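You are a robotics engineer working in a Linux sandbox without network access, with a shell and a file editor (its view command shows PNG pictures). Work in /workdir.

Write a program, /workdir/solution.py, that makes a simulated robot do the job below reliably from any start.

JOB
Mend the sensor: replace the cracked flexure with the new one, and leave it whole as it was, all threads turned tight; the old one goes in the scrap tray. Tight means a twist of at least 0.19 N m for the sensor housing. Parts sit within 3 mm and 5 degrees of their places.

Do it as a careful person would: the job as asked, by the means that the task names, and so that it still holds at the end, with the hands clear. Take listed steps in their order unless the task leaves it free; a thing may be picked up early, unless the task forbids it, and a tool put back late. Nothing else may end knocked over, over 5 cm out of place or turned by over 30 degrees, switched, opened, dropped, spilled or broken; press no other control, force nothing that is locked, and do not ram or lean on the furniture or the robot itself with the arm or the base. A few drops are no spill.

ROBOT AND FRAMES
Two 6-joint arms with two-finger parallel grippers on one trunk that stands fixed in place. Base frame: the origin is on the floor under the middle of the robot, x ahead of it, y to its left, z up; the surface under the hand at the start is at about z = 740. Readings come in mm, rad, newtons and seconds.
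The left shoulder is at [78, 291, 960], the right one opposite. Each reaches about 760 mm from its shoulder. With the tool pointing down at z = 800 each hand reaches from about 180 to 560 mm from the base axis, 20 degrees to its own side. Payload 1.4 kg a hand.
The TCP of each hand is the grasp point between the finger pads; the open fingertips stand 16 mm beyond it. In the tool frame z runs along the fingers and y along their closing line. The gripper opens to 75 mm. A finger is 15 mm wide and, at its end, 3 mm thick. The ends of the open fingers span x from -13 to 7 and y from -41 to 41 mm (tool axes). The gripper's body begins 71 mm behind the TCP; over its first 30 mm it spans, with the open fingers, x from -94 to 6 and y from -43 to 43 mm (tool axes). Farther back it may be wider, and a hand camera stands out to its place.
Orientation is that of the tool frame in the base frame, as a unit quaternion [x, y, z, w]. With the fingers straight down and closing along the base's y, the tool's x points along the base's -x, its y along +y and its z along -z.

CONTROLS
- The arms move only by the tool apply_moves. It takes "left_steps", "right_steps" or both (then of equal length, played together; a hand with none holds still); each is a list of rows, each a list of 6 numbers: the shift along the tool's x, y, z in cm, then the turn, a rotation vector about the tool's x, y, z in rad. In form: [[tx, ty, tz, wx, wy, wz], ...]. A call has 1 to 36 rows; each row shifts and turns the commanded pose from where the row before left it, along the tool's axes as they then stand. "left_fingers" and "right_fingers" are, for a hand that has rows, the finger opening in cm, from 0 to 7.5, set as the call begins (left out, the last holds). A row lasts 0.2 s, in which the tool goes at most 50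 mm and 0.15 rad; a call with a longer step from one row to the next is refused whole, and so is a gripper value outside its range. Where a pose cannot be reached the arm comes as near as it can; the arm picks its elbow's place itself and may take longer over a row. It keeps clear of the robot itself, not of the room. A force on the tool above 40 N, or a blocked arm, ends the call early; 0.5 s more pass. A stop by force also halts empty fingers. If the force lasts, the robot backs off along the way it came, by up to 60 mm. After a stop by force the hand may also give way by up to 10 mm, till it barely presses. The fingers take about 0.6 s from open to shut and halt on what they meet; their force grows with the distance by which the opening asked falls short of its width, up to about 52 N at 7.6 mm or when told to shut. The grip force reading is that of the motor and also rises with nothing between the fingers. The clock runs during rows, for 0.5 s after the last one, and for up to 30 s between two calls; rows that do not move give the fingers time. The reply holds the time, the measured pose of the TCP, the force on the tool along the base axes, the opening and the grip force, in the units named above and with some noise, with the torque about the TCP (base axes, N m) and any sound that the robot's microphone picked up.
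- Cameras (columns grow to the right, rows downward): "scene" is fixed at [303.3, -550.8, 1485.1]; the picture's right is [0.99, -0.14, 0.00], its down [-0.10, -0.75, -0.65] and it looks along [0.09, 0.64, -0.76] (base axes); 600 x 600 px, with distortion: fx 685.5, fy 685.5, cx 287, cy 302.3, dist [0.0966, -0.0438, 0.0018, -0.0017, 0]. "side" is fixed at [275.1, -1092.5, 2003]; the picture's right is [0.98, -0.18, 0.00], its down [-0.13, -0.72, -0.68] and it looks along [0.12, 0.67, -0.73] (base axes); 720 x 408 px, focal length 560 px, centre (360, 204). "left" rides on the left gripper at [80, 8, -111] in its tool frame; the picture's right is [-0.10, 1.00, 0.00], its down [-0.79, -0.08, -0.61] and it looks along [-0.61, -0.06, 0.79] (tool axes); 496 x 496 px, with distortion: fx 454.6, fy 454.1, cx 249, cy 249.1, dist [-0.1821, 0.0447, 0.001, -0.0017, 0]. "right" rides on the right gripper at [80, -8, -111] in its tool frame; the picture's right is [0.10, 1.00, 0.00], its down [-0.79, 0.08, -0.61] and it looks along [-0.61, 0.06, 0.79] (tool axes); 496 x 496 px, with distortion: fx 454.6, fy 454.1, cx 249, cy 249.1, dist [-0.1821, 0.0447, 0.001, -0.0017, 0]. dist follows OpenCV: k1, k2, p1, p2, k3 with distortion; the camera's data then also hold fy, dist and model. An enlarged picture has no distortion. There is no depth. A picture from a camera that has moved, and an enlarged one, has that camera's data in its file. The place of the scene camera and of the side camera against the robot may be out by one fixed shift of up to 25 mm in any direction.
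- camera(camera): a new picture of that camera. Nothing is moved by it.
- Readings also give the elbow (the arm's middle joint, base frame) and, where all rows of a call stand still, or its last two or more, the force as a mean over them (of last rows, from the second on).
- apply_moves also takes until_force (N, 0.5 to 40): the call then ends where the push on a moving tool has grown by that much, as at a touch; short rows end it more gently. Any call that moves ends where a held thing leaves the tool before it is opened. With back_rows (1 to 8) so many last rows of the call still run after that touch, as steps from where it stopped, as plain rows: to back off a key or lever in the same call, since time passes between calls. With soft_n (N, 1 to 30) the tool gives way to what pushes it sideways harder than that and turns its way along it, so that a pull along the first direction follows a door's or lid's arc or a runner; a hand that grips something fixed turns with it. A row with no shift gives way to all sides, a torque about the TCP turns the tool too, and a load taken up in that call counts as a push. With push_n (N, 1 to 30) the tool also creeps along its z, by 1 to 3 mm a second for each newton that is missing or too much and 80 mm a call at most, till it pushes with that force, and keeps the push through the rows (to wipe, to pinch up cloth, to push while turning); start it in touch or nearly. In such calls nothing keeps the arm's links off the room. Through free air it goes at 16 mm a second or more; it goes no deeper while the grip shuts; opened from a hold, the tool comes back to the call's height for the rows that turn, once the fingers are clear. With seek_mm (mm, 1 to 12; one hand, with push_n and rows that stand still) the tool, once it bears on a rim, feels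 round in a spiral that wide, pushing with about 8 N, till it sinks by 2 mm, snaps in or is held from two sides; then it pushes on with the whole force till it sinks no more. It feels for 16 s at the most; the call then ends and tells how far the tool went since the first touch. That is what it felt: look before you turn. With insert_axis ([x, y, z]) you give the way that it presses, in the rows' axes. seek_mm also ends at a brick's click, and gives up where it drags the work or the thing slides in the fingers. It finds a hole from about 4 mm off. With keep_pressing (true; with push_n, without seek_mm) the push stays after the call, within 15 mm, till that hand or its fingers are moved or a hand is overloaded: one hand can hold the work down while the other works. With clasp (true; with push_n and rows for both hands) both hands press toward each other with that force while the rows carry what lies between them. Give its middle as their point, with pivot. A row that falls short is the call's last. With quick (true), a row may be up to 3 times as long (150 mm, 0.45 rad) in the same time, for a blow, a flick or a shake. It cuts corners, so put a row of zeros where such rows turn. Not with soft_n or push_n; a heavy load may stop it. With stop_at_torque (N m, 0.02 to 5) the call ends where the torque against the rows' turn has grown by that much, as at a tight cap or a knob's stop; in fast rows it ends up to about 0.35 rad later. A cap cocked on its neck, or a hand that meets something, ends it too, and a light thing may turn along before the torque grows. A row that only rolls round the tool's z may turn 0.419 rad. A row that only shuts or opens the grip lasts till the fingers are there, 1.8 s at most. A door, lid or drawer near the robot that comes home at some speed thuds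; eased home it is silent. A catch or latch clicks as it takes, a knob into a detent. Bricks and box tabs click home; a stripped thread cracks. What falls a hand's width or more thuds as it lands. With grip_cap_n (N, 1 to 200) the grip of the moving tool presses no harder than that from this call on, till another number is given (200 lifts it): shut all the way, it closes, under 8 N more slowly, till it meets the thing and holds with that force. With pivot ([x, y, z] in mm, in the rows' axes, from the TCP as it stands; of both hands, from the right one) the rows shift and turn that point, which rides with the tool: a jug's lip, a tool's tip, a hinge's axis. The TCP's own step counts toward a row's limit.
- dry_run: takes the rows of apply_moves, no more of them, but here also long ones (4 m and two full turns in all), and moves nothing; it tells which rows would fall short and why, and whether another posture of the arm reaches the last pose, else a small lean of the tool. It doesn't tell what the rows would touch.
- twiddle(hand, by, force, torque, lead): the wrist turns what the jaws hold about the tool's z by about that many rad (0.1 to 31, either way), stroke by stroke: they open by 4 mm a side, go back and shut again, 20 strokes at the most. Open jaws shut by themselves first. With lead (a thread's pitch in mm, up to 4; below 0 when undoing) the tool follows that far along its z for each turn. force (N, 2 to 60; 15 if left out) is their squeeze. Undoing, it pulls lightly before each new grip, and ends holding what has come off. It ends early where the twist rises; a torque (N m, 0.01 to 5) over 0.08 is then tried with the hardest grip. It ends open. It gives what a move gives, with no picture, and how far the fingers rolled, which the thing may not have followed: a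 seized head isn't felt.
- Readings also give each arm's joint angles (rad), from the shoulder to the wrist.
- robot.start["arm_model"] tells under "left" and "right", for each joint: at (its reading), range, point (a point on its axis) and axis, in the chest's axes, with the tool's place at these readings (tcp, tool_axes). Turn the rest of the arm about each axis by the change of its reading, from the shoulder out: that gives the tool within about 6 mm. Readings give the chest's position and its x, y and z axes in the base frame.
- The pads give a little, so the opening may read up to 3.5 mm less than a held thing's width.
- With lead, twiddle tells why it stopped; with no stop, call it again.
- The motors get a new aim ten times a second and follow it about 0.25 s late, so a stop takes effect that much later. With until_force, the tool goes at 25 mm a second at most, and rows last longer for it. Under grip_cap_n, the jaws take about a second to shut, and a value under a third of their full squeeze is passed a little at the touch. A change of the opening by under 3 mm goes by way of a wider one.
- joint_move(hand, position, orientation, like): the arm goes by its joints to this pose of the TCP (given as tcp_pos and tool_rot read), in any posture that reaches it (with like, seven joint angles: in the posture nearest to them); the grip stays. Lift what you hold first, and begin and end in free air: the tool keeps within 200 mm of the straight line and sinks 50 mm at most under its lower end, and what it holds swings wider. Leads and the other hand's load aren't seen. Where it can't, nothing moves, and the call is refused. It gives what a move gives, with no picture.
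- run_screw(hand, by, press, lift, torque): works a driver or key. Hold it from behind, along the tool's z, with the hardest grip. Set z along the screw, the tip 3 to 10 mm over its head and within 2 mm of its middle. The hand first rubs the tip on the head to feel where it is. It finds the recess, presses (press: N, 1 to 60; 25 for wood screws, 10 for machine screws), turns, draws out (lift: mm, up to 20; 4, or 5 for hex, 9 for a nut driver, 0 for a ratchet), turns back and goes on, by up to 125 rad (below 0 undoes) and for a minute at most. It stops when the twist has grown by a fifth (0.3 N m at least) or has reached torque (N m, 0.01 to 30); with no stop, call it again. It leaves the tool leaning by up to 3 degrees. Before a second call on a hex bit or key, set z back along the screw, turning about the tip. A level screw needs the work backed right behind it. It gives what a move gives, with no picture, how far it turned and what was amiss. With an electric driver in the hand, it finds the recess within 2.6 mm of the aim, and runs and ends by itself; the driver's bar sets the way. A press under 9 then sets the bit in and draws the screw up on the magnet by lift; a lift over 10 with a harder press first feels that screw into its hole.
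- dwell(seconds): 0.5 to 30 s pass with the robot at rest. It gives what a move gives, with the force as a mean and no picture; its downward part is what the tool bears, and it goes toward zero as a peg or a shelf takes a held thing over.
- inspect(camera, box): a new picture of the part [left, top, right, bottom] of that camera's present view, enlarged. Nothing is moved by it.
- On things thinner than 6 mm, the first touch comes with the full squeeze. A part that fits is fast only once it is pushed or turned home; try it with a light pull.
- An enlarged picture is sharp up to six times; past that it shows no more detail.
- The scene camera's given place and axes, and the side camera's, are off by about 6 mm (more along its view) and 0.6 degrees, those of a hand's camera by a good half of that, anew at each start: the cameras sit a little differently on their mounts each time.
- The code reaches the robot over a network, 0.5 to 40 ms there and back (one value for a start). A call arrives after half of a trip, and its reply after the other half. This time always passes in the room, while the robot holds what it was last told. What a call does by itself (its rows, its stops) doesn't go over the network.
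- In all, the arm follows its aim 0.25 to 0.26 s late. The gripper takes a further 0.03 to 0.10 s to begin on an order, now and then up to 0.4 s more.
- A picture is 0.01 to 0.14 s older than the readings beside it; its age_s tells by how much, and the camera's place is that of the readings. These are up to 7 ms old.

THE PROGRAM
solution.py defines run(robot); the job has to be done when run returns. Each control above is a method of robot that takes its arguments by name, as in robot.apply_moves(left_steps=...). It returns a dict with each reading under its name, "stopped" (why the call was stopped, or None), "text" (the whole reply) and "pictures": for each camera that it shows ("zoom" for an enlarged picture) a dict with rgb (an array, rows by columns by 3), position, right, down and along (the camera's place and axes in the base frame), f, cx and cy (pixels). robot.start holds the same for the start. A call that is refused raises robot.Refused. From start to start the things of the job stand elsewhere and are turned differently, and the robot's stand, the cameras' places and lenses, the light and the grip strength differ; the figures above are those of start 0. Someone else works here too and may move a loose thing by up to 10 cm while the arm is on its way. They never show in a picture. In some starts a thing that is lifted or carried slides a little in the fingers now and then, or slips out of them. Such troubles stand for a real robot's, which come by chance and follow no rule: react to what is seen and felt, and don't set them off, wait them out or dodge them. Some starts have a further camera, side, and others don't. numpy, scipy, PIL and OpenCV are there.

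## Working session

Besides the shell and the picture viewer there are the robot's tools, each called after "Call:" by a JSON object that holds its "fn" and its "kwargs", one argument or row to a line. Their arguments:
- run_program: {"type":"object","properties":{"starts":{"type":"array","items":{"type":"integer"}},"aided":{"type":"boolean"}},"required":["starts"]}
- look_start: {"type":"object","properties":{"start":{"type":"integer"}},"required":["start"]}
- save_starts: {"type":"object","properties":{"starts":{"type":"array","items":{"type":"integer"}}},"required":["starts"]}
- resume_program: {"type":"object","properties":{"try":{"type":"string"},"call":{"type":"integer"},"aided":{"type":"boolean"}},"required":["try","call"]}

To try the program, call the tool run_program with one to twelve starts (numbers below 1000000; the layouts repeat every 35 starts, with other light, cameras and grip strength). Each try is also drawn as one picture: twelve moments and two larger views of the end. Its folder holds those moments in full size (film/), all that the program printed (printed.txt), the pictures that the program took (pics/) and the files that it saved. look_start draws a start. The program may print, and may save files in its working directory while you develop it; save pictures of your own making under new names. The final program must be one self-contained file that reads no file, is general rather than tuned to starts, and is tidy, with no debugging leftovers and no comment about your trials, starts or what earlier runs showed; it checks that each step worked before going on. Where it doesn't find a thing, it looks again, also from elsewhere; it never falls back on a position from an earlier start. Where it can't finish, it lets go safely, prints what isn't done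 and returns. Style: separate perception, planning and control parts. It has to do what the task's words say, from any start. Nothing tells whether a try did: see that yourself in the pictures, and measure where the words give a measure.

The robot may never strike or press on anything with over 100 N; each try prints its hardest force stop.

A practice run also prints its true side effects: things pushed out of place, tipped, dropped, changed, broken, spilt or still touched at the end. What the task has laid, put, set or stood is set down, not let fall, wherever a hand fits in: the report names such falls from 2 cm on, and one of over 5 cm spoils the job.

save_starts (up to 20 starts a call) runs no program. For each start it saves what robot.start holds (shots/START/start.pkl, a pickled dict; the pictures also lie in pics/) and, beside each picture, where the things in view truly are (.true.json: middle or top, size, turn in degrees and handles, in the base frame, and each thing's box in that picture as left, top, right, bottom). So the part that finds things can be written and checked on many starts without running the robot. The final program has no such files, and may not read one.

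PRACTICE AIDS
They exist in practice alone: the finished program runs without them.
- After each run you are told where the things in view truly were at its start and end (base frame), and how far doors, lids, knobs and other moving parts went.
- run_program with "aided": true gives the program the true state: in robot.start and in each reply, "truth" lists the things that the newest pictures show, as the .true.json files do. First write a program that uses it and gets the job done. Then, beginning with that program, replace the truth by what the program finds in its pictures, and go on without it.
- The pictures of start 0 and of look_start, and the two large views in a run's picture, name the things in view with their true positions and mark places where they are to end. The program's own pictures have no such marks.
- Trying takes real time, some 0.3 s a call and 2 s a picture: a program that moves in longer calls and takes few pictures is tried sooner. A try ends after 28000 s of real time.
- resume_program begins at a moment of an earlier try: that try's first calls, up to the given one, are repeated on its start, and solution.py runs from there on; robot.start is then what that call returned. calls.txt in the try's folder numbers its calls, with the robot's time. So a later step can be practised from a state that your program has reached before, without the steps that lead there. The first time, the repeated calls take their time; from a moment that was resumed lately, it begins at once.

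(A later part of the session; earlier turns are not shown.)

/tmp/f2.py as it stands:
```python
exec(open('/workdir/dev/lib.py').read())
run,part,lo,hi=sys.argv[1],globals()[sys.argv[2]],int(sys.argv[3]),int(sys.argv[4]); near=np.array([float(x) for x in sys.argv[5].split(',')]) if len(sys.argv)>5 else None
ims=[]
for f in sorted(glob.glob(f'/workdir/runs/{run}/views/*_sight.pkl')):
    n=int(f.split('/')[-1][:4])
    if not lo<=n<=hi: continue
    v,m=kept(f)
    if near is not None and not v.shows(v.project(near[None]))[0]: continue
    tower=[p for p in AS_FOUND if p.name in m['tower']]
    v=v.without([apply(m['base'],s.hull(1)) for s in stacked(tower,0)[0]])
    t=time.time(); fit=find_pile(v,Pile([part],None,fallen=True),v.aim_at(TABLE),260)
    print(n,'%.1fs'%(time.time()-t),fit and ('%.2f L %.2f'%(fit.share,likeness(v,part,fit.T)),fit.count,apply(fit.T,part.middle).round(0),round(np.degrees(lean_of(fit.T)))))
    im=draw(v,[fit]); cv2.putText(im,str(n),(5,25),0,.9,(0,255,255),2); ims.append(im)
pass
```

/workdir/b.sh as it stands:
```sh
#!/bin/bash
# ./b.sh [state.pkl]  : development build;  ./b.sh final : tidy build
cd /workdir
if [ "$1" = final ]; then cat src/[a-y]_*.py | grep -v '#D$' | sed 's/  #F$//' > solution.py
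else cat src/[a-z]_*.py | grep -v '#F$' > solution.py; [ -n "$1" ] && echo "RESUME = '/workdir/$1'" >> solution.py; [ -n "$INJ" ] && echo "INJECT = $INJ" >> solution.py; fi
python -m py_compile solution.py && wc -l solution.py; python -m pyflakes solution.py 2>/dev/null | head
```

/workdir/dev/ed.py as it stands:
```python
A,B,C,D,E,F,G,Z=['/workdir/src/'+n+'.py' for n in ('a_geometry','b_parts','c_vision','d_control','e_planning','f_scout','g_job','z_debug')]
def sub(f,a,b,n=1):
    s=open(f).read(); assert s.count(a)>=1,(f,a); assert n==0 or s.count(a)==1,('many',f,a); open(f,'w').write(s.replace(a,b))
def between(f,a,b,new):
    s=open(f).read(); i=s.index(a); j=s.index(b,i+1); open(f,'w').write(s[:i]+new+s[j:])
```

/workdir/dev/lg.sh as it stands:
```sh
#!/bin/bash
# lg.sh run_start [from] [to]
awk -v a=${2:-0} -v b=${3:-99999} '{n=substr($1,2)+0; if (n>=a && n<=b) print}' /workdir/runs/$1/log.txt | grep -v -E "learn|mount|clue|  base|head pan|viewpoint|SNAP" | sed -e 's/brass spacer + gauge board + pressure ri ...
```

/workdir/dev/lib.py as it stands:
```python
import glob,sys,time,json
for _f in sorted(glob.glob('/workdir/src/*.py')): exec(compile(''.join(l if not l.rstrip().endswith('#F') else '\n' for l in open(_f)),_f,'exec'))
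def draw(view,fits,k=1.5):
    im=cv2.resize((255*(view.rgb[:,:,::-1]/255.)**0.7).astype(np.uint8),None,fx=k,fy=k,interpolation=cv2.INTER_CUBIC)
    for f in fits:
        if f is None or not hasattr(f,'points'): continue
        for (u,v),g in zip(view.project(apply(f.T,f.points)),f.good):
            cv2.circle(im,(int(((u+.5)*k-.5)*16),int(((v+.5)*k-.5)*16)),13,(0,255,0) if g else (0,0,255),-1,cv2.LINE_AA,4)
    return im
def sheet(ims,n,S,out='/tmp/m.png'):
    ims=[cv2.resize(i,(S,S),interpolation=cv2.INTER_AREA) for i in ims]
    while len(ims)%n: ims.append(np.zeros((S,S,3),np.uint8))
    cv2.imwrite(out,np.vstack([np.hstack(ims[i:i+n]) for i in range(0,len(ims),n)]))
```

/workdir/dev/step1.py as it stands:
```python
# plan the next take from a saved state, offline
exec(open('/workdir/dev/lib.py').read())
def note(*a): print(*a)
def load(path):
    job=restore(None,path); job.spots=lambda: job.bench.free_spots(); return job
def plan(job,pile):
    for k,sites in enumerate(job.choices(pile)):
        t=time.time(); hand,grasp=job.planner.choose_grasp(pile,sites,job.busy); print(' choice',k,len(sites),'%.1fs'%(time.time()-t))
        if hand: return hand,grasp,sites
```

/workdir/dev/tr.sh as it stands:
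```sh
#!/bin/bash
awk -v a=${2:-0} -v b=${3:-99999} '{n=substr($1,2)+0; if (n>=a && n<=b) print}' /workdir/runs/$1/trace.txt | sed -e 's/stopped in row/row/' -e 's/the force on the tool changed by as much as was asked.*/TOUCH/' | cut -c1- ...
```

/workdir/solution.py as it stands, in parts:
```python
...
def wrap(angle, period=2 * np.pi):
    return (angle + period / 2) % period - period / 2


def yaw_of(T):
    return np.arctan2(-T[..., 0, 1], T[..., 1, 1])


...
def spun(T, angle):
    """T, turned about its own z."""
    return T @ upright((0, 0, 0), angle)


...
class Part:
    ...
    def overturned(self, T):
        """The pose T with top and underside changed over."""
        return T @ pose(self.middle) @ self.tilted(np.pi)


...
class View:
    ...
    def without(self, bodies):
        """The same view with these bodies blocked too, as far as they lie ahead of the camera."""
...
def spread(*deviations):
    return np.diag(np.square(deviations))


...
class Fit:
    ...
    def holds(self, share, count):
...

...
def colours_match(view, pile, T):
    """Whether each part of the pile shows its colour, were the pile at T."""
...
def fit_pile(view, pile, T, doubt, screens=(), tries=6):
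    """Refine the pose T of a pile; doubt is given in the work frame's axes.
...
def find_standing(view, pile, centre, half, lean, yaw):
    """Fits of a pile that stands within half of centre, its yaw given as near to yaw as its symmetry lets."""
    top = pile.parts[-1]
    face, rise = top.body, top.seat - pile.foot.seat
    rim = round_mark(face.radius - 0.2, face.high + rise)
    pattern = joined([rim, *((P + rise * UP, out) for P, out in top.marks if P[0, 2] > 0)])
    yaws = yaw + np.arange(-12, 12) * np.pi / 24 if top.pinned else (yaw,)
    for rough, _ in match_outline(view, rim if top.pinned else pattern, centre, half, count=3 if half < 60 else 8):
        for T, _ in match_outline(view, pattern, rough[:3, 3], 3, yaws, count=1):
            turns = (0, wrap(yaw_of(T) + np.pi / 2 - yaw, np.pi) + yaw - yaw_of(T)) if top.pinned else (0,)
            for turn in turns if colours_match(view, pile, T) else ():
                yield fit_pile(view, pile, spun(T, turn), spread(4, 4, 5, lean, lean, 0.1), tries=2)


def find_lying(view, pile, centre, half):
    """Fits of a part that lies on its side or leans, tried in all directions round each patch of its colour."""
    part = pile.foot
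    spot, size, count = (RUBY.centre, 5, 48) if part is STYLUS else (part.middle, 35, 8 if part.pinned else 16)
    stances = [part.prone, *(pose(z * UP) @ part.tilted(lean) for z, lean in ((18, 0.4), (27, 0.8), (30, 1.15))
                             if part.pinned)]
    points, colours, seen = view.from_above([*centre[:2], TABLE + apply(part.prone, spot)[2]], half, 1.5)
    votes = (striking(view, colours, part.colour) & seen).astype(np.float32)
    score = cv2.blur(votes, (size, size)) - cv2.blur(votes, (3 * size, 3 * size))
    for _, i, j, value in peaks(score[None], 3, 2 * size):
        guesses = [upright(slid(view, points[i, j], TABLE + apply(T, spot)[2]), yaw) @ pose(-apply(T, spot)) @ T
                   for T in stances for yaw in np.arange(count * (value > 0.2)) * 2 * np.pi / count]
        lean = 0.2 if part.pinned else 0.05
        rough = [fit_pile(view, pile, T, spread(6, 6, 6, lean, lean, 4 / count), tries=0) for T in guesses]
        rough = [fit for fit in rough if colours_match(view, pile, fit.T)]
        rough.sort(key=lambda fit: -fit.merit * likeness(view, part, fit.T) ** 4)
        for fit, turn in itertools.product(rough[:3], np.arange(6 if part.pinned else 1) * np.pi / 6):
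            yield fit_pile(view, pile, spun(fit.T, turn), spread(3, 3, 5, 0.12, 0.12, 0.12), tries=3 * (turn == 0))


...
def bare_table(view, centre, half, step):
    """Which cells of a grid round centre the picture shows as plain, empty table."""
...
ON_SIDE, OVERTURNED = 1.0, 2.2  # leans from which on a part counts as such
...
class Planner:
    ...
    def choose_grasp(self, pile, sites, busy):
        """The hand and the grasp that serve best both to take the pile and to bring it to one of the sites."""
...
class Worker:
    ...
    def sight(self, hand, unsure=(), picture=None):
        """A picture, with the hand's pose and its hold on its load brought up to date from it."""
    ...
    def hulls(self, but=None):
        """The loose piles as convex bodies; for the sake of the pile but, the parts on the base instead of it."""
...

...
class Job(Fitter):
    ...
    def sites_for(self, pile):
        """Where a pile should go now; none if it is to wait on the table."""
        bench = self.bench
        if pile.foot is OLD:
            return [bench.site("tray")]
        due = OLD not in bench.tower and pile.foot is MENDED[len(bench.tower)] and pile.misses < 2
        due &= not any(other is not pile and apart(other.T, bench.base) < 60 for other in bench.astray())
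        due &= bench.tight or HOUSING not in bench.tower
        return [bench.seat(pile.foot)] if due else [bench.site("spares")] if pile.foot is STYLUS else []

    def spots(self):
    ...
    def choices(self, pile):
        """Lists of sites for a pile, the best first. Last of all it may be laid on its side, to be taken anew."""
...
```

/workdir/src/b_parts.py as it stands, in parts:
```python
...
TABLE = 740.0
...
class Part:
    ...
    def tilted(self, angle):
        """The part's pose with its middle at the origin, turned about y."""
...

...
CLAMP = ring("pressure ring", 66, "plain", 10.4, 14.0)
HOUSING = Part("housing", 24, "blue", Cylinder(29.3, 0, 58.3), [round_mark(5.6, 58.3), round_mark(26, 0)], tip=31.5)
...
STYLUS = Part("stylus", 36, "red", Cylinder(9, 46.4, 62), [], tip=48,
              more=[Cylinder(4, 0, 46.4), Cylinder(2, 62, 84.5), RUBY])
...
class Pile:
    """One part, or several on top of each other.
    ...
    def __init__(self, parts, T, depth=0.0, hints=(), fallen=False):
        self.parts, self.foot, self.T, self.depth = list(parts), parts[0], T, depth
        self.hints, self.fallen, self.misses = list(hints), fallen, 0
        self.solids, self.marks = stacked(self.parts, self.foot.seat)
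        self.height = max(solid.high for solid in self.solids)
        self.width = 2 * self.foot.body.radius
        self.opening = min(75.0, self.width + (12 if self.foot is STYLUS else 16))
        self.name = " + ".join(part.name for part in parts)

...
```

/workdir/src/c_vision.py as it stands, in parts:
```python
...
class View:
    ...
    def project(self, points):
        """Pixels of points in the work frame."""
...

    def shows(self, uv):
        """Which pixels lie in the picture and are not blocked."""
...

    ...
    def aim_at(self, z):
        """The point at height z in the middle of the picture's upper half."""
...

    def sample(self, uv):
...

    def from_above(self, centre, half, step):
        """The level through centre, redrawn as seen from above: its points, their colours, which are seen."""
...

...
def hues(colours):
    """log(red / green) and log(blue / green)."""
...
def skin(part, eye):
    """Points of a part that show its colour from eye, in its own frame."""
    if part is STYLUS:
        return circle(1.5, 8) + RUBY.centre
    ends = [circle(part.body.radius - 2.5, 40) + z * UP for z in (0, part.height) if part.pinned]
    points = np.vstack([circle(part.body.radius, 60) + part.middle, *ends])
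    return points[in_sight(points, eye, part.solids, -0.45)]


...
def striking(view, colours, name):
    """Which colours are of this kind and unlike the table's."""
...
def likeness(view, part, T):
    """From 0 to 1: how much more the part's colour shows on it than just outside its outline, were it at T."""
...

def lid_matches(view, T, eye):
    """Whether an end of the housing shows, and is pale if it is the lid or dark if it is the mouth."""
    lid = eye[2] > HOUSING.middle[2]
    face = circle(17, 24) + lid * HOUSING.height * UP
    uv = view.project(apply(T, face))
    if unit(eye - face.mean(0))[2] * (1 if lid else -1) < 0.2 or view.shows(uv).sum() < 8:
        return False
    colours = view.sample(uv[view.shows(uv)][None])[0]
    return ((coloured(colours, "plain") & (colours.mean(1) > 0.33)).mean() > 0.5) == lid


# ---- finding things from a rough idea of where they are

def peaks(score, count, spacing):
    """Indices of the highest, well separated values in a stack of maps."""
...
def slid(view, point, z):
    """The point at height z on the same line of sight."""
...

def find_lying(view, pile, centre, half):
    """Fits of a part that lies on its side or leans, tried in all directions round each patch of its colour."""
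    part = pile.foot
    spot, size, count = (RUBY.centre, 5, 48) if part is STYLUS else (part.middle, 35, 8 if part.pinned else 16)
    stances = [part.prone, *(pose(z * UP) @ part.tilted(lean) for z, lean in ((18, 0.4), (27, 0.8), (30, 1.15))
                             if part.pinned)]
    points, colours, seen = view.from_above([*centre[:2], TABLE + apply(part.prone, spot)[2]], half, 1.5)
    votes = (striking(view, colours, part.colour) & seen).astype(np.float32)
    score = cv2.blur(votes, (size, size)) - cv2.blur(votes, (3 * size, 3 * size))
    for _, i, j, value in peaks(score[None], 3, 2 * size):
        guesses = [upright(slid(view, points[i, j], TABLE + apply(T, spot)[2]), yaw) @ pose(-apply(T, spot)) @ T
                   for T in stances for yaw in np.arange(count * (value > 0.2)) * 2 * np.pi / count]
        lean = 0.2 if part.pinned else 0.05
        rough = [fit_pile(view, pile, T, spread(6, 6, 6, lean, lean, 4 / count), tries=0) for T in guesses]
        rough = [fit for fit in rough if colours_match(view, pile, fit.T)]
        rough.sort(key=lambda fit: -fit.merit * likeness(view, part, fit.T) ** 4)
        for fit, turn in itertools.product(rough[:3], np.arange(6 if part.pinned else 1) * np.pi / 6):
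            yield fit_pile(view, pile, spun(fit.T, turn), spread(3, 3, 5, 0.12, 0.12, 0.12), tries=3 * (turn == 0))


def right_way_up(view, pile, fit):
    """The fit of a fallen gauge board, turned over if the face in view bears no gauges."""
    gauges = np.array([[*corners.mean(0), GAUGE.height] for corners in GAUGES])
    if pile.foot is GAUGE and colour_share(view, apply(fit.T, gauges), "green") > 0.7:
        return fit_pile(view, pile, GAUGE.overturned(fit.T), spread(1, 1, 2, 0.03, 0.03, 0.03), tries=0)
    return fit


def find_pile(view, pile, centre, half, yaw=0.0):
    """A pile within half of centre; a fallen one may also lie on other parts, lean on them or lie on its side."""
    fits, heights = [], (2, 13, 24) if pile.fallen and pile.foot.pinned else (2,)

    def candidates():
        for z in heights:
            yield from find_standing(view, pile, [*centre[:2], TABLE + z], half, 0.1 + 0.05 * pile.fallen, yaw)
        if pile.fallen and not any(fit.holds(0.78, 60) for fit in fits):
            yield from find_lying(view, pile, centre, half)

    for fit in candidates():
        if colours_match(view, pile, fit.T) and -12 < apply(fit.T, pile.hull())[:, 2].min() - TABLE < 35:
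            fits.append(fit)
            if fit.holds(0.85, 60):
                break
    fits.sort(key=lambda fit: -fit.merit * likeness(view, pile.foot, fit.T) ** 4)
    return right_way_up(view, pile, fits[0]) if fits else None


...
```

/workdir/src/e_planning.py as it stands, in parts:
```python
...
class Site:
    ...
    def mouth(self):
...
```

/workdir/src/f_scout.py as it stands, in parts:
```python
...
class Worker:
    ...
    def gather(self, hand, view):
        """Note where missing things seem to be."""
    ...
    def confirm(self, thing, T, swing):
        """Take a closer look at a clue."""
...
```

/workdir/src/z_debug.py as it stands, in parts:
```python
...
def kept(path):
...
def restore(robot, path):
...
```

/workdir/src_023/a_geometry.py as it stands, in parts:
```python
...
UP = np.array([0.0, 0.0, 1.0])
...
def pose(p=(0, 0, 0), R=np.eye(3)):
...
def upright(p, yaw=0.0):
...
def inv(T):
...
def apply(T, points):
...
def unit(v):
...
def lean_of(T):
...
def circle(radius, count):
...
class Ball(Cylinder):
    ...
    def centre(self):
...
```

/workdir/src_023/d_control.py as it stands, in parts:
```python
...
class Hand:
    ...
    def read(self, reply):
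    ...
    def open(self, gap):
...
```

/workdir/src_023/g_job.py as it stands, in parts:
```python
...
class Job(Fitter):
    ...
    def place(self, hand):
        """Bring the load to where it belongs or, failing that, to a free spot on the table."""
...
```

```bash
cd /workdir; cat > /tmp/e.py <<'EOF'
exec(open('/workdir/dev/ed.py').read())
sub(B,"(12 if self.foot is STYLUS else 16)","(12 if fallen else 16)")
EOF
python /tmp/e.py; cat > dev/smoke.py <<'EOF'
# gather + confirm on saved views, offline:  run state_call last_call
exec(open('/workdir/dev/lib.py').read())
def note(*a): print('   ',*[('%.2f'%x if isinstance(x,(float,np.floating)) else x) for x in a])
def show(*a,**k): pass
def keep(*a,**k): pass
def truth_of(*a): return ''
run,st,hi=sys.argv[1],int(sys.argv[2]),int(sys.argv[3])
job=restore(None,f'/workdir/runs/{run}/states/{st}.pkl')
job.bench.piles=[Pile(p.parts,p.T,p.depth,p.hints,p.fallen) for p in job.bench.piles]
for f in sorted(glob.glob(f'/workdir/runs/{run}/views/*_sight.pkl')):
    n=int(f.split('/')[-1][:4])
    if not st<n<=hi: continue
    v,m=kept(f); t=time.time(); job.clues={}; job.gather(job.busy,v); print(n,'%.0fs'%(time.time()-t))
    job.look_at=lambda *a: v
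    for thing,cl in list(job.clues.items()):
        if isinstance(thing,Pile) and cl[0][0]>0.42:
            job.confirm(thing,cl[0][1],0); print('    =>',thing.name,None if thing.T is None else (apply(thing.T,thing.foot.middle).round(0),round(np.degrees(lean_of(thing.T))))); thing.T=None
EOF
for r in 35 36 44; do grep -E "STEP" runs/023_start$r/log.txt | tail -1 | cut -c1-12; grep SNAP runs/023_start$r/log.txt | tail -1 | grep -o "'sensor housing', [^)]*"; ls runs/023_start$r/views | tail -1; done; python dev/smoke.py 023_start41 144 153 > /tmp/o1.txt & python dev/smoke.py 023_start38 129 141 > /tmp/o2.txt; wait; cat /tmp/o1.txt /tmp/o2.txt | cut -c1-150
```

```text
[128 230s 43
'sensor housing', [190.0, -9.0, 769.0], 0
0137_sight.pkl
[118 223s 44
'sensor housing', [273.0, 118.0, 769.0], 180
0121_sight.pkl
[254 412s 76
'sensor housing', [194.0, 140.0, 769.0], 180
0257_sight.pkl
      clue pressure ring 0 None
      clue gauge board 0.72 [357.36  73.35 749.45]
      clue brass spacer 0.39 [347.25  65.16 755.46]
147 7s
      observe gauge board 0.87 187 [-0.36 -0.39  0.63 -0.09  0.16  0.06] 
    => gauge board (array([357.,  73., 756.]), 2)
      clue pressure ring 0 None
      clue gauge board 0.74 [353.86  72.49 751.02]
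      clue brass spacer 0 None
150 7s
      observe gauge board 0.90 131 [ 0.01 -0.02  0.03 -0.03 -0.02 -0.02] 
    => gauge board (array([354.,  72., 757.]), 0)
      clue pressure ring 0 None
      clue gauge board 0.68 [355.86  71.64 751.5 ]
      clue brass spacer 0.36 [354.87  69.65 746.02]
153 10s
      observe gauge board 0.83 177 [-0.16 -0.22  0.29 -0.18  0.05  0.01] 
    => gauge board (array([356.,  71., 758.]), 1)
      clue pressure ring 0 None
      clue gauge board 0.56 [360.24 303.66 747.62]
      clue brass spacer 0.71 [354.49 269.52 749.22]
132 9s
      observe gauge board 0.73 123 [ 0.15 -0.03 -0.27 -0.21  0.06  3.33] 
    => gauge board (array([361., 304., 741.]), 177)
      observe brass spacer 0.85 165 [ 0.16 -0.05 -0.23 -0.02 -0.07  0.04] 
    => brass spacer (array([354., 268., 754.]), 17)
      clue pressure ring 0 None
      clue gauge board 0.65 [357.74 302.95 750.51]
      clue brass spacer 0 None
135 12s
      observe gauge board 0.80 114 [ 0.07 -0.03 -0.11  0.04 -0.05  0.06] 
    => gauge board (array([358., 303., 744.]), 177)
      clue pressure ring 0.50 [352.15 269.32 749.49]
      clue gauge board 0.55 [356.8  303.57 750.26]
      clue brass spacer 0.51 [350.13 269.89 752.93]
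138 14s
      observe pressure ring 0.65 125 [-0.12  0.06  0.21  0.17 -0.01  0.14] 
    => pressure ring None
      observe gauge board 0.69 118 [ 0.09  0.01 -0.18  0.14 -0.03  0.04] 
    => gauge board None
      observe brass spacer 0.65 125 [ 2.18 -0.77 -3.2  -1.56 -1.29  0.2 ] 
    => brass spacer None
      clue pressure ring 0.26 [350.75 270.29 737.3 ]
      clue gauge board 0.52 [357.04 303.23 750.13]
      clue brass spacer 0.60 [351.67 268.8  751.08]
141 15s
      observe gauge board 0.67 110 [-0.05 -0.02  0.11 -0.25 -0.01 -0.19] 
    => gauge board None
      observe brass spacer 0.75 143 [ 0.03 -0.01 -0.04 -0.04  0.   -0.01] 
    => brass spacer (array([351., 267., 756.]), 19)
```

```bash
cd /workdir; for r in 35 36 39 40 44 52; do echo -n "$r "; grep SNAP runs/023_start$r/log.txt | tail -1 | grep -o "'sensor housing', [^)]*"; done; W=200 dev/lg.sh 023_start36 105 125; dev/tr.sh 023_start36 107 118 | cut -c1-220; cat > /tmp/t.py <<'EOF'
exec(open('/workdir/dev/lib.py').read())
ims=[]
for f,part in [('023_start41/views/0147',CLAMP),('023_start41/views/0150',CLAMP),('023_start36/views/0121',HOUSING),('023_start44/views/0257',HOUSING)]:
    v,m=kept(f'/workdir/runs/{f}_sight.pkl'); fit=find_pile(v,Pile([part],None,fallen=True),v.aim_at(TABLE),260)
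    print(f,fit and (fit.share,fit.count,likeness(v,part,fit.T),fit.T[:3,3])); ims.append(draw(v,[fit]))
sheet(ims,4,420)
EOF
python /tmp/t.py
```

```text
35 'sensor housing', [190.0, -9.0, 769.0], 0
36 'sensor housing', [273.0, 118.0, 769.0], 180
39 'sensor housing', [304.0, 192.0, 769.0], 90
40 'sensor housing', [262.0, -35.0, 769.0], 90
44 'sensor housing', [194.0, 140.0, 769.0], 180
52 'sensor housing', [377.0, 11.0, 769.0], 0
[108] stroke 21.00 0.00 TRUTH [375.0, -11.0, 800.0] yaw 28.0 tilt 0
[109] pull 11.27
[111] hold housing 0.95 128 [ 0.96 -0.03 -2.04 0.1 0.52 -0.02]
[111] === STEP ['OLD', 'S', 'G', 'C'] [('NEW', ([ 229. , -180.6, 748.8])), ('stylus', ([ 341.5, -191.4, 748.7]))] [None, 'housing']
[111] site housing 100.00 None
[111] site housing 1.41 ('table', ([279.12, 101.01, 740. ]), (0.0))
[113] !!! TROUBLE the right hand was stopped: stopped in row 14 (right hand): the held thing left the tool; the commanded pose is now the measured one
[118] === STEP ['OLD', 'S', 'G', 'C'] [('NEW', ([ 229. , -180.6, 748.8])), ('stylus', ([ 341.5, -191.4, 748.7])), ('housing', None)] [None, None]
[107 211s] r n=27 _torque=0.3 p=[380.7  -1.6 820.4] lag=[-1.  -0.7 -1.2  0.1  0.  -0.3] yaw=143 F=[2.3, 2.2, -0.3] T=[0.01, -0.04, 0.0] gap=57.2  
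[109 213s] r n=6 l_force=12 p=[380.1  -1.6 831.7] lag=[-1.5 -0.7 -3.   0.1  0.  -0.3] yaw=143 F=[-0.2, 0.1, -4.1] T=[0.04, -0.03, -0.03] gap=57.2  
[110 216s] r n=12 l_force=15 p=[379.8  -1.7 884.4] lag=[-1.9 -0.8 -1.6 -0.   0.1 -0.2] yaw=143 F=[3.4, 3.0, -1.5] T=[0.02, 0.0, 0.0] gap=57.2  
[113 219s] r n=14  p=[285.3  91.2 817.2] lag=[ 1.4 -6.4 -0.9 -0.4  0.2 -0.1] yaw=143 F=[-3.3, -2.8, -0.9] T=[0.02, -0.05, -0.01] gap=27.6 row 14 (right hand): the held thing left the tool; the commanded pose is now the m
[115 220s] r n=3  p=[284.9  91.6 818.1] lag=[-0.5  0.4  1.   0.1 -0.2  0.1] yaw=143 F=[-3.0, -5.2, -0.8] T=[0.01, -0.04, -0.01] gap=0.0  
[116 222s] r n=3 fingers=7.5 p=[285.3  91.2 817.9] lag=[-0.1  0.   0.7  0.1 -0.1 -0. ] yaw=143 F=[2.2, 2.5, 1.2] T=[-0.04, 0.0, 0.03] gap=74.8  
[117 223s] r n=5  p=[295.1  85.6 866.6] lag=[ 1.5  0.2 -0.1  0.1 -0.1 -0.3] yaw=143 F=[3.9, 7.6, -1.3] T=[0.0, -0.01, -0.04] gap=74.8  
023_start41/views/0147 (np.float64(0.845360824742268), 164, np.float64(0.6696735395189004), array([337.78, 125.94, 741.94]))
023_start41/views/0150 (np.float64(0.84375), 162, np.float64(0.7667712535484835), array([334.57, 126.91, 741.07]))
023_start36/views/0121 (np.float64(0.4085603112840467), 105, np.float64(0.87), array([272.09, 117.08, 770.38]))
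023_start44/views/0257 (np.float64(0.5151515151515151), 51, np.float64(0.6818181818181819), array([ 594.23, -173.  ,  779.03]))
```

View /tmp/m.png

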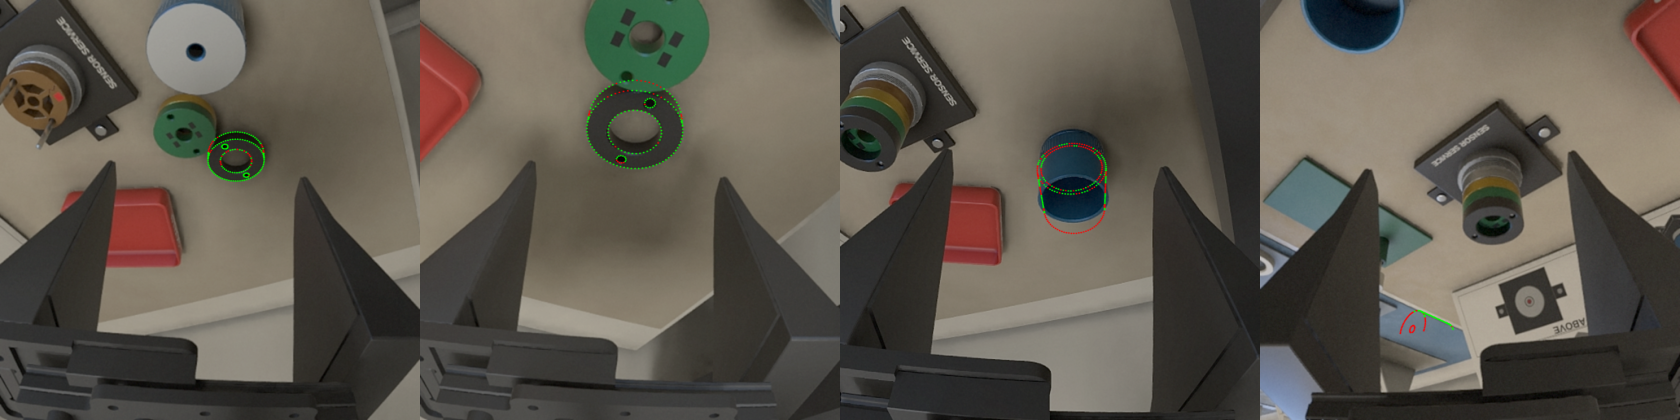

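```bash
cd /workdir; cat > /tmp/e.py <<'EOF'
exec(open('/workdir/dev/ed.py').read())
between(C,'            turns = (0, wrap(yaw_of(T)','def find_lying','''            crosswise = spun(T, wrap(yaw_of(T) + np.pi / 2 - yaw, np.pi) + yaw - yaw_of(T))
            for guess in (T, crosswise if top.pinned else top.overturned(T))[:1 + (top.pinned or top is HOUSING)]:
                if colours_match(view, pile, guess):
                    yield fit_pile(view, pile, guess, spread(4, 4, 5, lean, lean, 0.1), tries=2)


''')
sub(C,'''            crosswise = spun(T, wrap(yaw_of(T) + np.pi / 2 - yaw, np.pi) + yaw - yaw_of(T))
            for guess in (T, crosswise if top.pinned else top.overturned(T))[:1 + (top.pinned or top is HOUSING)]:
''','''            crosswise = spun(T, wrap(yaw_of(T) + np.pi / 2 - yaw, np.pi) + yaw - yaw_of(T))
            for guess in [T, crosswise] if top.pinned else [T, top.overturned(T)] if top is HOUSING else [T]:
''')
sub(G,'''        due &= bench.tight or HOUSING not in bench.tower
''','''        due &= bench.tight or HOUSING not in bench.tower
        due &= pile.foot is STYLUS or pile.T is None or lean_of(pile.T) < ON_SIDE
''')
EOF
python /tmp/e.py; cat > /tmp/t.py <<'EOF'
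exec(open('/workdir/dev/step1.py').read())
def note(*a):
    if a[2]<100: print('%.1f'%a[2],a[3],end=' ')
for r,st in [(35,128),(36,118),(39,None),(40,None),(52,None),(44,254)]:
    d=f'/workdir/runs/023_start{r}'; st=max(int(os.path.basename(f)[:-4]) for f in glob.glob(d+'/states/*'))
    job=load(f'{d}/states/{st}.pkl'); p=Pile([HOUSING],None,fallen=True); b=job.bench; b.piles=[q for q in b.piles if q.foot is not HOUSING]+[p]
    for f in sorted(glob.glob(d+'/views/*sight.pkl')):
        if int(os.path.basename(f)[:4])<=st: continue
        v,m=kept(f); b.bare|=bare_table(v,b.base[:3,3],420,5); fit=find_pile(v.without(job.hulls(p)),p,v.aim_at(TABLE),260)
        print(r,os.path.basename(f)[:4],fit and ('%.2f'%fit.share,fit.count,apply(fit.T,HOUSING.middle).round(0),round(np.degrees(lean_of(fit.T)))))
        if fit and fit.holds(.7,60):
            p.T=fit.T
            for k,sites in enumerate(job.choices(p)):
                h,g=job.planner.choose_grasp(p,sites,job.busy)
                if h: break
            print('plan',k,h and h.side); p.T=None
EOF
python /tmp/t.py; grep -n "^INJECT" runs/023_start54/*.py solution.py 2>/dev/null | cut -c1-600; ls runs/023_start54
```

```text
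35 0131 None
35 0134 None
35 0137 ('0.85', 97, array([191., -29., 768.]), 0)
4.0 right plan 1 right
36 0121 ('0.93', 239, array([276., 129., 768.]), 179)
3.6 right plan 2 right
39 0119 ('0.45', 115, array([304., 177., 773.]), 89)
39 0122 ('0.44', 109, array([306., 179., 762.]), 85)
40 0110 ('0.60', 122, array([ 493., -284.,  763.]), 100)
40 0113 ('0.41', 107, array([292., -46., 770.]), 94)
52 0239 ('0.93', 181, array([381.,  17., 771.]), 1)
1.1 left plan 0 left
44 0257 ('0.52', 51, array([ 565., -175.,  778.]), 92)
runs/023_start54/solution.py:2198:INJECT = {}; SEEN = {}
runs/023_start54/solution.py:2211:INJECT = [{('stylus',1):(.3,.8),('housing',2):(.2,.7)},{('housing',1):(.4,.8),('stylus',2):(.2,.7)},{('brass spacer',1):(.4,.8),('stylus',2):(.2,.7)}]
solution.py:2288:INJECT = {}; SEEN = {}
calls.txt
dbg
film
film.png
log.txt
pics
printed.txt
solution.py
states
trace.txt
views
```

```bash
cd /workdir; cat > /tmp/t.py <<'EOF'
exec(open('/workdir/dev/lib.py').read())
ims=[]
for f,part in [('023_start39/views/0119',HOUSING),('023_start39/views/0122',HOUSING),('023_start40/views/0110',HOUSING),('023_start40/views/0113',HOUSING)]:
    v,m=kept(f'/workdir/runs/{f}_sight.pkl'); fit=find_pile(v,Pile([part],None,fallen=True),v.aim_at(TABLE),260)
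    print(f,fit and (fit.share,fit.count,likeness(v,part,fit.T),fit.T[:3,3])); ims.append(draw(v,[fit]))
sheet(ims,2,700)
EOF
python /tmp/t.py
```

```text
023_start39/views/0119 (np.float64(0.4474708171206226), 115, np.float64(0.927473479108032), array([286.16, 200.  , 773.  ]))
023_start39/views/0122 (np.float64(0.43775100401606426), 109, np.float64(0.8693548387096774), array([283.84, 197.4 , 759.52]))
023_start40/views/0110 (np.float64(0.5844748858447488), 128, np.float64(0.716260162601626), array([ 478.  , -258.91,  768.24]))
023_start40/views/0113 (np.float64(0.41472868217054265), 107, np.float64(0.8693548387096774), array([266.85, -31.84, 772.02]))
```

View /tmp/m.png

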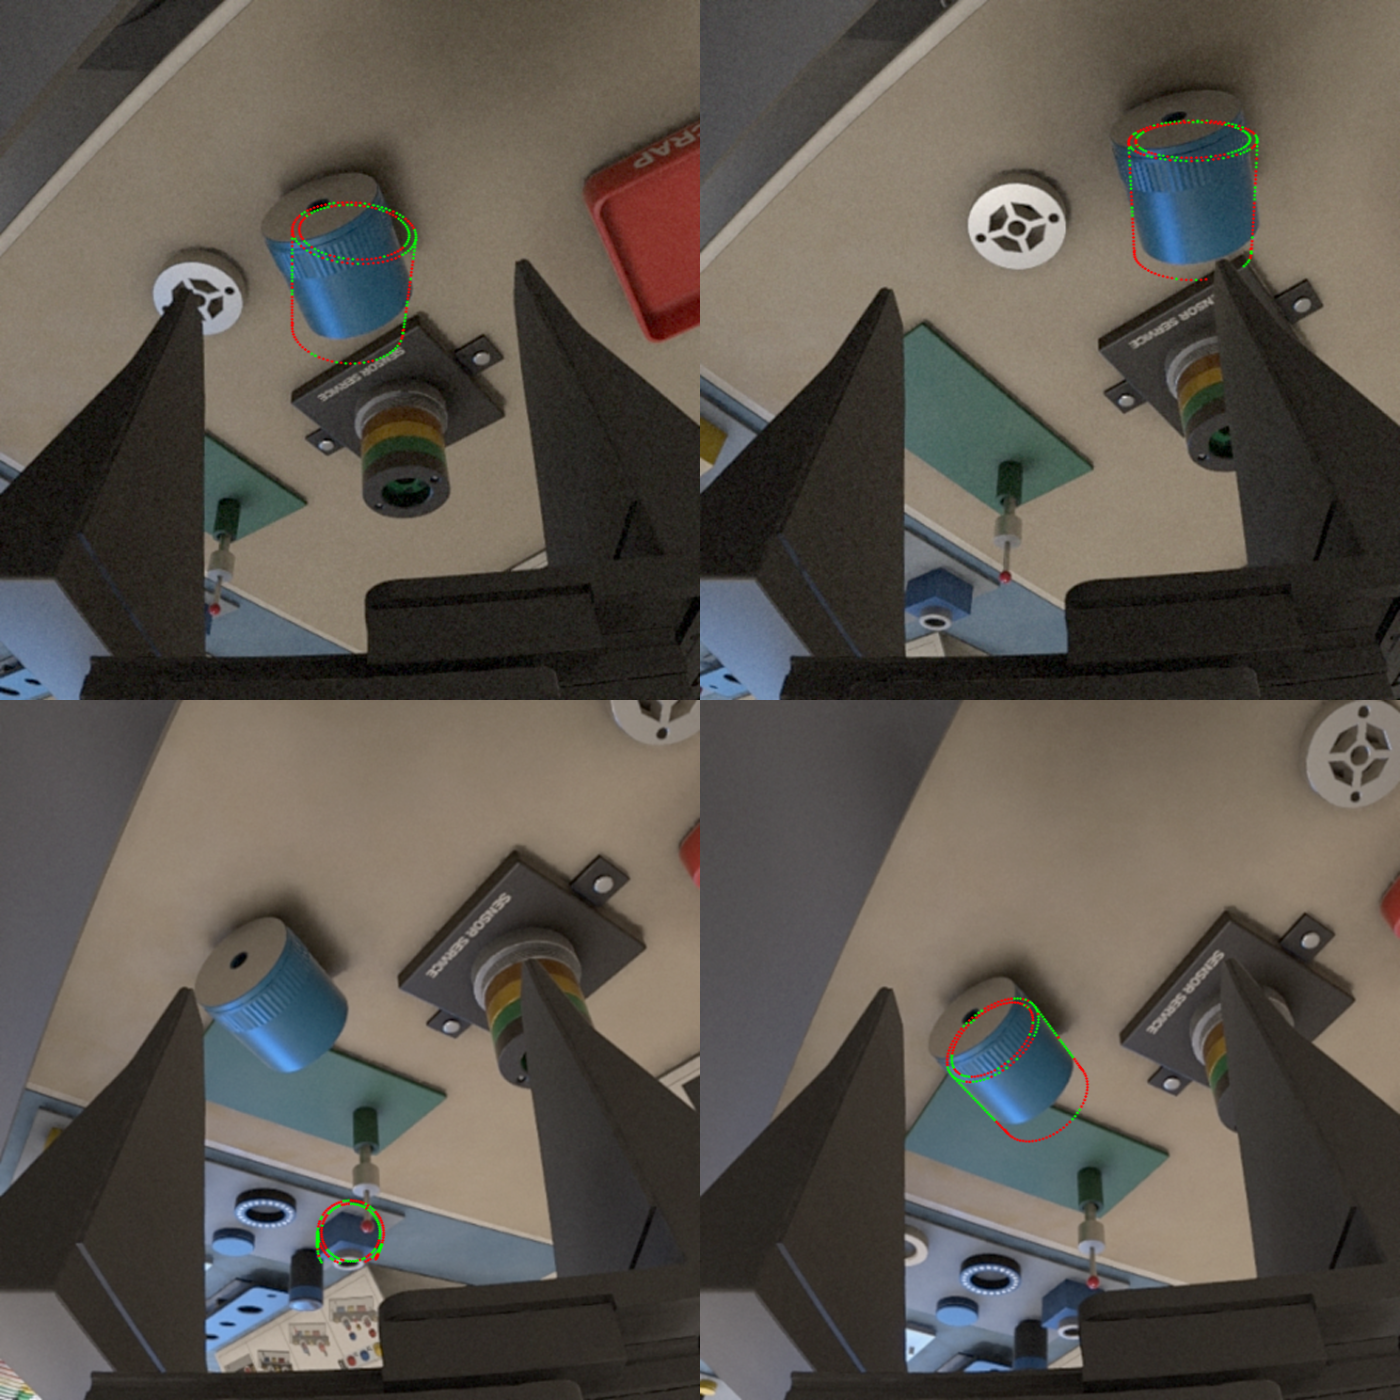

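```bash
cd /workdir; cat > /tmp/e.py <<'EOF'
exec(open('/workdir/dev/ed.py').read())
sub(C,'''    ends = [circle(part.body.radius - 2.5, 40) + z * UP for z in (0, part.height) if part.pinned]
''','''    ends = [circle(part.body.radius - 2.5, 40) + z * UP for z in (0, part.height) if part.pinned or z == 0]
''')
between(C,'def lid_matches','# ---- finding things from','''def lid_matches(view, T, eye):
    """Whether an end of the housing shows, and is pale if it is the lid, or blue or dark if it is the mouth."""
    lid = eye[2] > HOUSING.middle[2]
    face = circle(17, 24) + lid * HOUSING.height * UP
    uv = view.project(apply(T, face))
    if unit(eye - face.mean(0))[2] * (1 if lid else -1) < 0.15 or view.shows(uv).sum() < 8:
        return False
    colours = view.sample(uv[view.shows(uv)][None])[0]
    pale = (hues(colours)[0] > -0.3) & (colours.mean(1) > 0.3)
    return (pale == lid).mean() > 0.7


''')
between(C,'def find_lying','def right_way_up','''def find_lying(view, pile, centre, half):
    """Fits of a part that lies on its side or leans, tried in all directions round each patch of its colour."""
    part = pile.foot
    size, count, lean = (5, 48, 0.05) if part is STYLUS else (35, 8, 0.2) if part.pinned else (35, 24, 0.05)
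    leaning = [pose(z * UP) @ part.tilted(angle) for z, angle in ((18, 0.4), (27, 0.8), (30, 1.15)) if part.pinned]
    points, colours, seen = view.from_above([*centre[:2], TABLE + part.body.radius], half, 1.5)
    votes = (striking(view, colours, part.colour) & seen).astype(np.float32)
    score = cv2.blur(votes, (size, size)) - cv2.blur(votes, (3 * size, 3 * size))
    for _, i, j, value in peaks(score[None], 3, 2 * size):
        rough = []
        for stance, turn in itertools.product([part.prone, *leaning], range(count * (value > 0.2))):
            T = upright([*points[i, j, :2], TABLE], turn * 2 * np.pi / count) @ stance
            spot = apply(T, skin(part, apply(inv(T), view.place[:3, 3])).mean(0))
            T = pose(slid(view, points[i, j], spot[2]) - spot) @ T
            rough.append(fit_pile(view, pile, T, spread(7, 7, 5, lean, lean, 4 / count), tries=0))
        rough = ranked(view, part, [fit for fit in rough if colours_match(view, pile, fit.T)])
        for fit, turn in itertools.product(rough[:3], np.arange(6 if part.pinned else 1) * np.pi / 6):
            yield fit_pile(view, pile, spun(fit.T, turn), spread(4, 4, 5, 0.12, 0.12, 0.12), tries=4 * (turn == 0))


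def ranked(view, part, fits):
    return sorted(fits, key=lambda fit: -fit.merit * likeness(view, part, fit.T) ** 4)


''')
sub(C,'''    fits.sort(key=lambda fit: -fit.merit * likeness(view, pile.foot, fit.T) ** 4)
    return right_way_up(view, pile, fits[0]) if fits else None
''','''    return right_way_up(view, pile, ranked(view, pile.foot, fits)[0]) if fits else None
''')
EOF
python /tmp/e.py; python /tmp/t.py; cp /tmp/m.png /tmp/m1.png;  python /tmp/f2.py 023_start53 SPACER 200 323 410,-30,775 > /tmp/o1.txt & python /tmp/f2.py 023_start53 STYLUS 190 330 276,-262,749; wait; cat /tmp/o1.txt
```

```text
023_start39/views/0119 (np.float64(0.9128205128205128), 178, np.float64(0.8548387096774194), array([317.41, 169.4 , 769.14]))
023_start39/views/0122 (np.float64(0.890625), 171, np.float64(0.8387096774193548), array([317.83, 171.71, 768.76]))
023_start40/views/0110 (np.float64(0.907608695652174), 167, np.float64(0.7942032500606354), array([307.  , -52.57, 769.34]))
023_start40/views/0113 (np.float64(0.9336734693877551), 183, np.float64(0.879222972972973), array([303.74, -52.67, 768.62]))
200 0.2s None
206 2.7s ('0.72 L 1.00', 108, array([ 282., -264.,  744.]), 90)
224 2.7s ('0.71 L 1.00', 114, array([ 277., -263.,  747.]), 90)
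236 2.6s ('0.63 L 1.00', 97, array([ 277., -260.,  743.]), 86)
242 2.7s ('0.79 L 1.00', 127, array([ 277., -261.,  748.]), 91)
260 2.6s ('0.67 L 0.88', 108, array([ 277., -263.,  747.]), 88)
269 2.3s ('0.75 L 1.00', 112, array([ 277., -263.,  747.]), 90)
278 2.6s ('0.67 L 1.00', 99, array([ 281., -265.,  745.]), 91)
293 2.6s ('0.66 L 1.00', 101, array([ 275., -263.,  747.]), 90)
302 0.2s None
308 2.6s ('0.68 L 1.00', 101, array([ 281., -264.,  745.]), 90)
206 7.6s ('0.49 L 0.80', 83, array([426., -26., 761.]), 44)
212 2.4s ('0.56 L 0.92', 85, array([412., -30., 775.]), 91)
218 2.1s ('0.75 L 0.98', 132, array([411., -33., 778.]), 53)
221 4.1s ('0.86 L 0.96', 119, array([413., -33., 776.]), 53)
224 7.9s ('0.67 L 0.84', 107, array([413., -28., 772.]), 72)
236 4.5s ('0.78 L 0.89', 136, array([415., -28., 774.]), 53)
242 2.5s ('0.83 L 0.87', 150, array([415., -28., 775.]), 54)
254 3.3s ('0.83 L 0.99', 121, array([412., -34., 778.]), 53)
257 2.5s ('0.84 L 0.96', 127, array([413., -31., 776.]), 54)
272 1.9s ('0.67 L 0.94', 97, array([425., -28., 766.]), 27)
275 2.0s ('0.54 L 0.77', 75, array([409., -31., 775.]), 86)
290 2.8s ('0.54 L 0.68', 78, array([415., -36., 756.]), 37)
299 1.0s None
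302 1.0s None
308 7.0s ('0.62 L 0.80', 97, array([411., -29., 772.]), 39)
314 2.1s ('0.61 L 0.80', 86, array([406., -35., 777.]), 77)
320 2.1s ('0.74 L 0.97', 132, array([411., -33., 778.]), 53)
323 2.4s ('0.56 L 0.70', 72, array([408., -35., 764.]), 98)
```

View /tmp/m1.png

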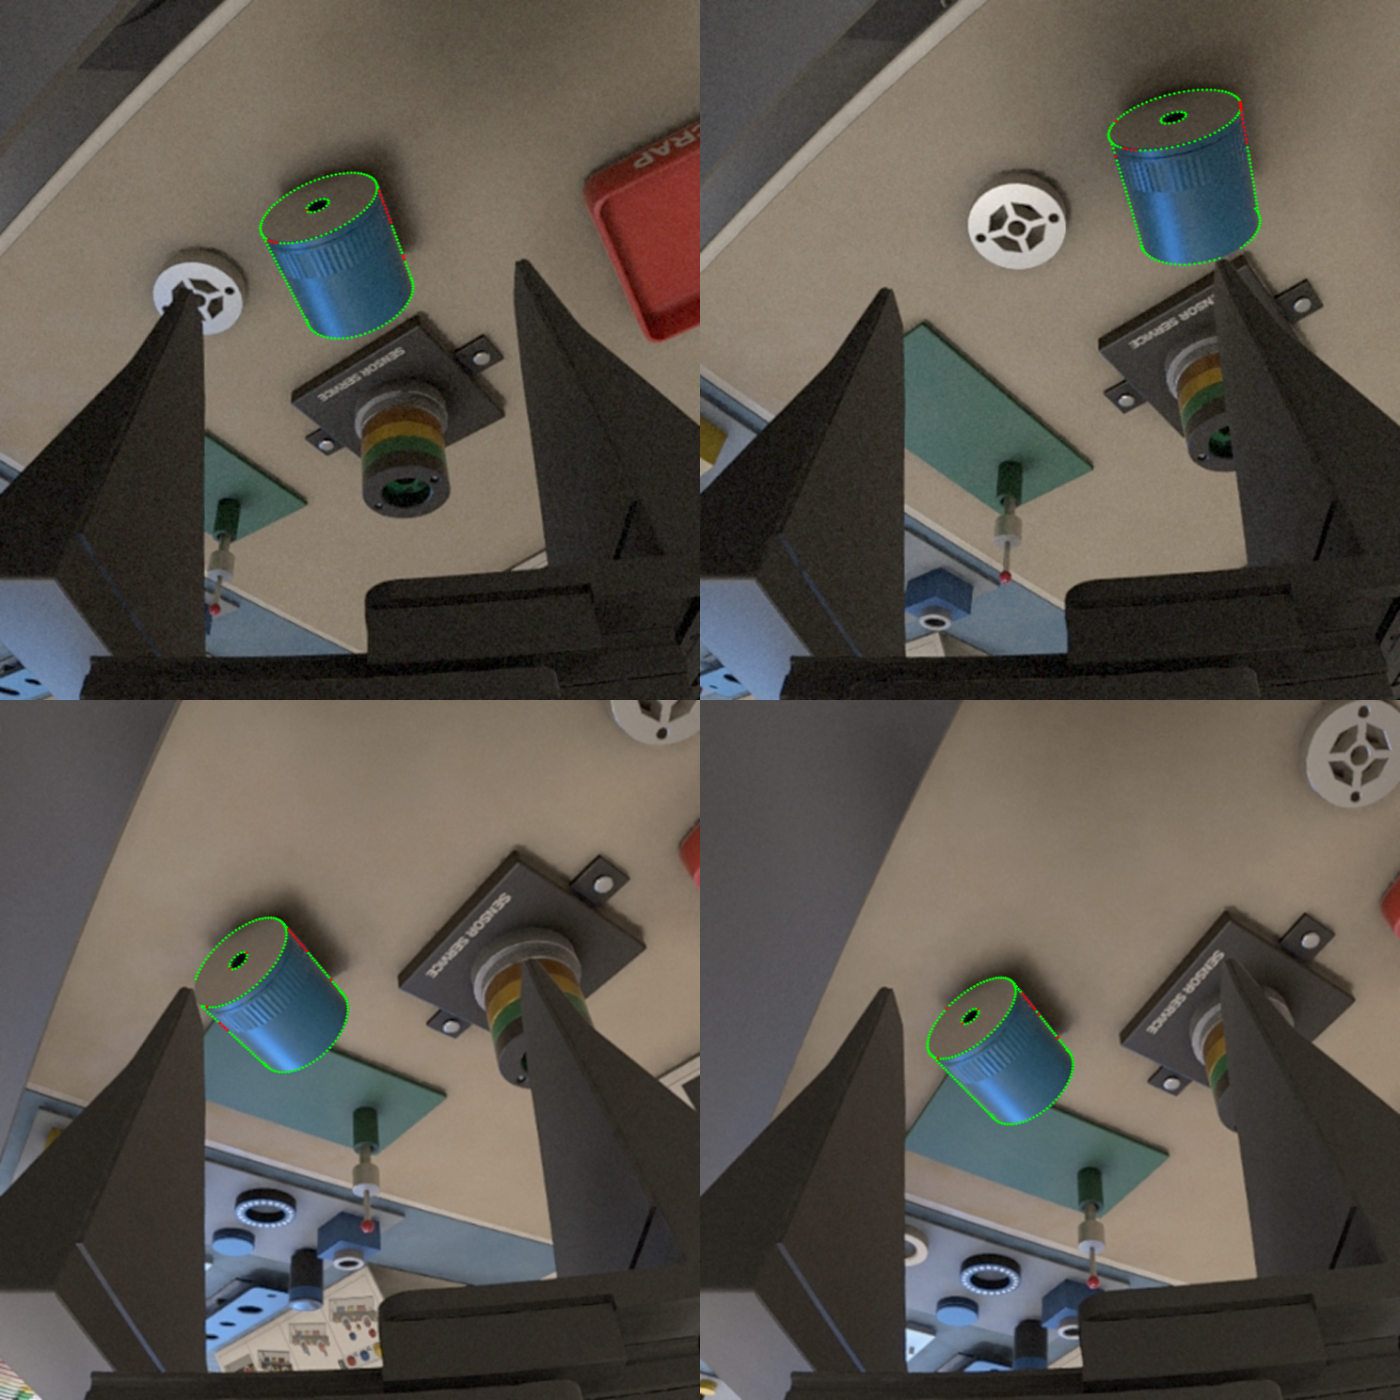

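```bash
cd /workdir; INJ="[{('stylus',1):(.3,.8),('housing',2):(.2,.7)},{('housing',1):(.4,.8),('stylus',2):(.2,.7)},{('brass spacer',1):(.4,.8),('stylus',2):(.2,.7)}]" ./b.sh; python dev/plan1.py 2>&1 | tail -22 | cut -c1-200
```

```text
2306 solution.py
0 [375.  40.] new [ 312. -195.  740.] socket [ 380. -125.] [(3.5, 'right'), (2.1, 'right'), (2.1, 'right'), (2.1, 'right')]
1 [375. -10.] new [ 222. -186.  746.] socket [ 334. -197.] [(4.7, 'right'), (3.4, 'right'), (4.0, 'right'), (2.1, 'right')]
2 [475. -10.] new [340. -44. 740.] socket [ 480. -175.] [(3.5, 'left'), (2.2, 'right'), (2.2, 'right'), (2.3, 'right')]
3 [375.  40.] new [254.  36. 740.] socket [ 380. -125.] [(3.5, 'left'), (2.1, 'left'), (2.1, 'left'), (2.1, 'right')]
(guess)4 [425. 140.] new [284. 106. 740.] socket [430. -25.] [(3.5, 'left'), (2.1, 'left'), (2.1, 'left'), (2.1, 'left')]
5 [375.  40.] new [322. 188. 740.] socket [ 380. -125.] [(3.5, 'left'), (2.1, 'left'), (2.1, 'left'), (2.1, 'right')]
6 [425. -10.] new [283. -84. 740.] socket [ 430. -175.] [(3.5, 'left'), (2.1, 'left'), (2.1, 'left'), (2.1, 'right')]
(guess)7 [375.  90.] new [284.  65. 740.] socket [380. -75.] [(4.2, 'left'), (2.8, 'left'), (2.8, 'left'), (2.1, 'left')]
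(guess)8 [475. -10.] new [363. -24. 740.] socket [ 480. -175.] [(3.6, 'left'), (2.2, 'right'), (2.2, 'right'), (2.3, 'right')]
(guess)9 [375.  90.] new [462.  20. 740.] socket [380. -75.] [(3.5, 'left'), (2.1, 'left'), (2.1, 'left'), (2.1, 'left')]
10 [375.  40.] new [468. -64. 740.] socket [ 380. -125.] [(3.5, 'right'), (2.1, 'right'), (2.1, 'right'), (2.1, 'right')]
(guess)11 [425.  90.] new [372. -96. 746.] socket [421. -84.] [(3.5, 'left'), (2.2, 'left'), (3.3, 'right'), (2.3, 'left')]
12 [475. -10.] new [385. -99. 740.] socket [ 480. -175.] [(3.5, 'left'), (2.2, 'right'), (2.2, 'right'), (2.3, 'right')]
(guess)13 [425. 140.] new [258. 212. 740.] socket [430. -25.] [(3.5, 'left'), (2.1, 'left'), (2.1, 'left'), (2.1, 'left')]
14 [425.  90.] new [309.  96. 740.] socket [430. -75.] [(3.8, 'left'), (2.1, 'left'), (2.1, 'left'), (2.3, 'left')]
15 [375. -10.] new [ 222. -146.  746.] socket [ 296. -170.] [(4.8, 'right'), (3.4, 'right'), (7.0, 'right'), (2.1, 'right')]
16 [425. -10.] new [ 254. -233.  746.] socket [ 348. -176.] [(3.5, 'right'), (2.1, 'right'), (2.1, 'right'), (2.1, 'right')]
17 [475. -10.] new [ 433. -156.  745.] socket [ 451. -209.] [(3.5, 'right'), (2.2, 'right'), (2.9, 'right'), (2.3, 'right')]
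18 [375. -10.] new [243. -64. 740.] socket [ 380. -175.] [(4.2, 'left'), (2.8, 'left'), (2.8, 'left'), (2.1, 'right')]
19 [375.  90.] new [ 202. -129.  740.] socket [380. -75.] [(5.5, 'left'), (5.3, 'right'), (5.3, 'right'), (2.1, 'left')]
```

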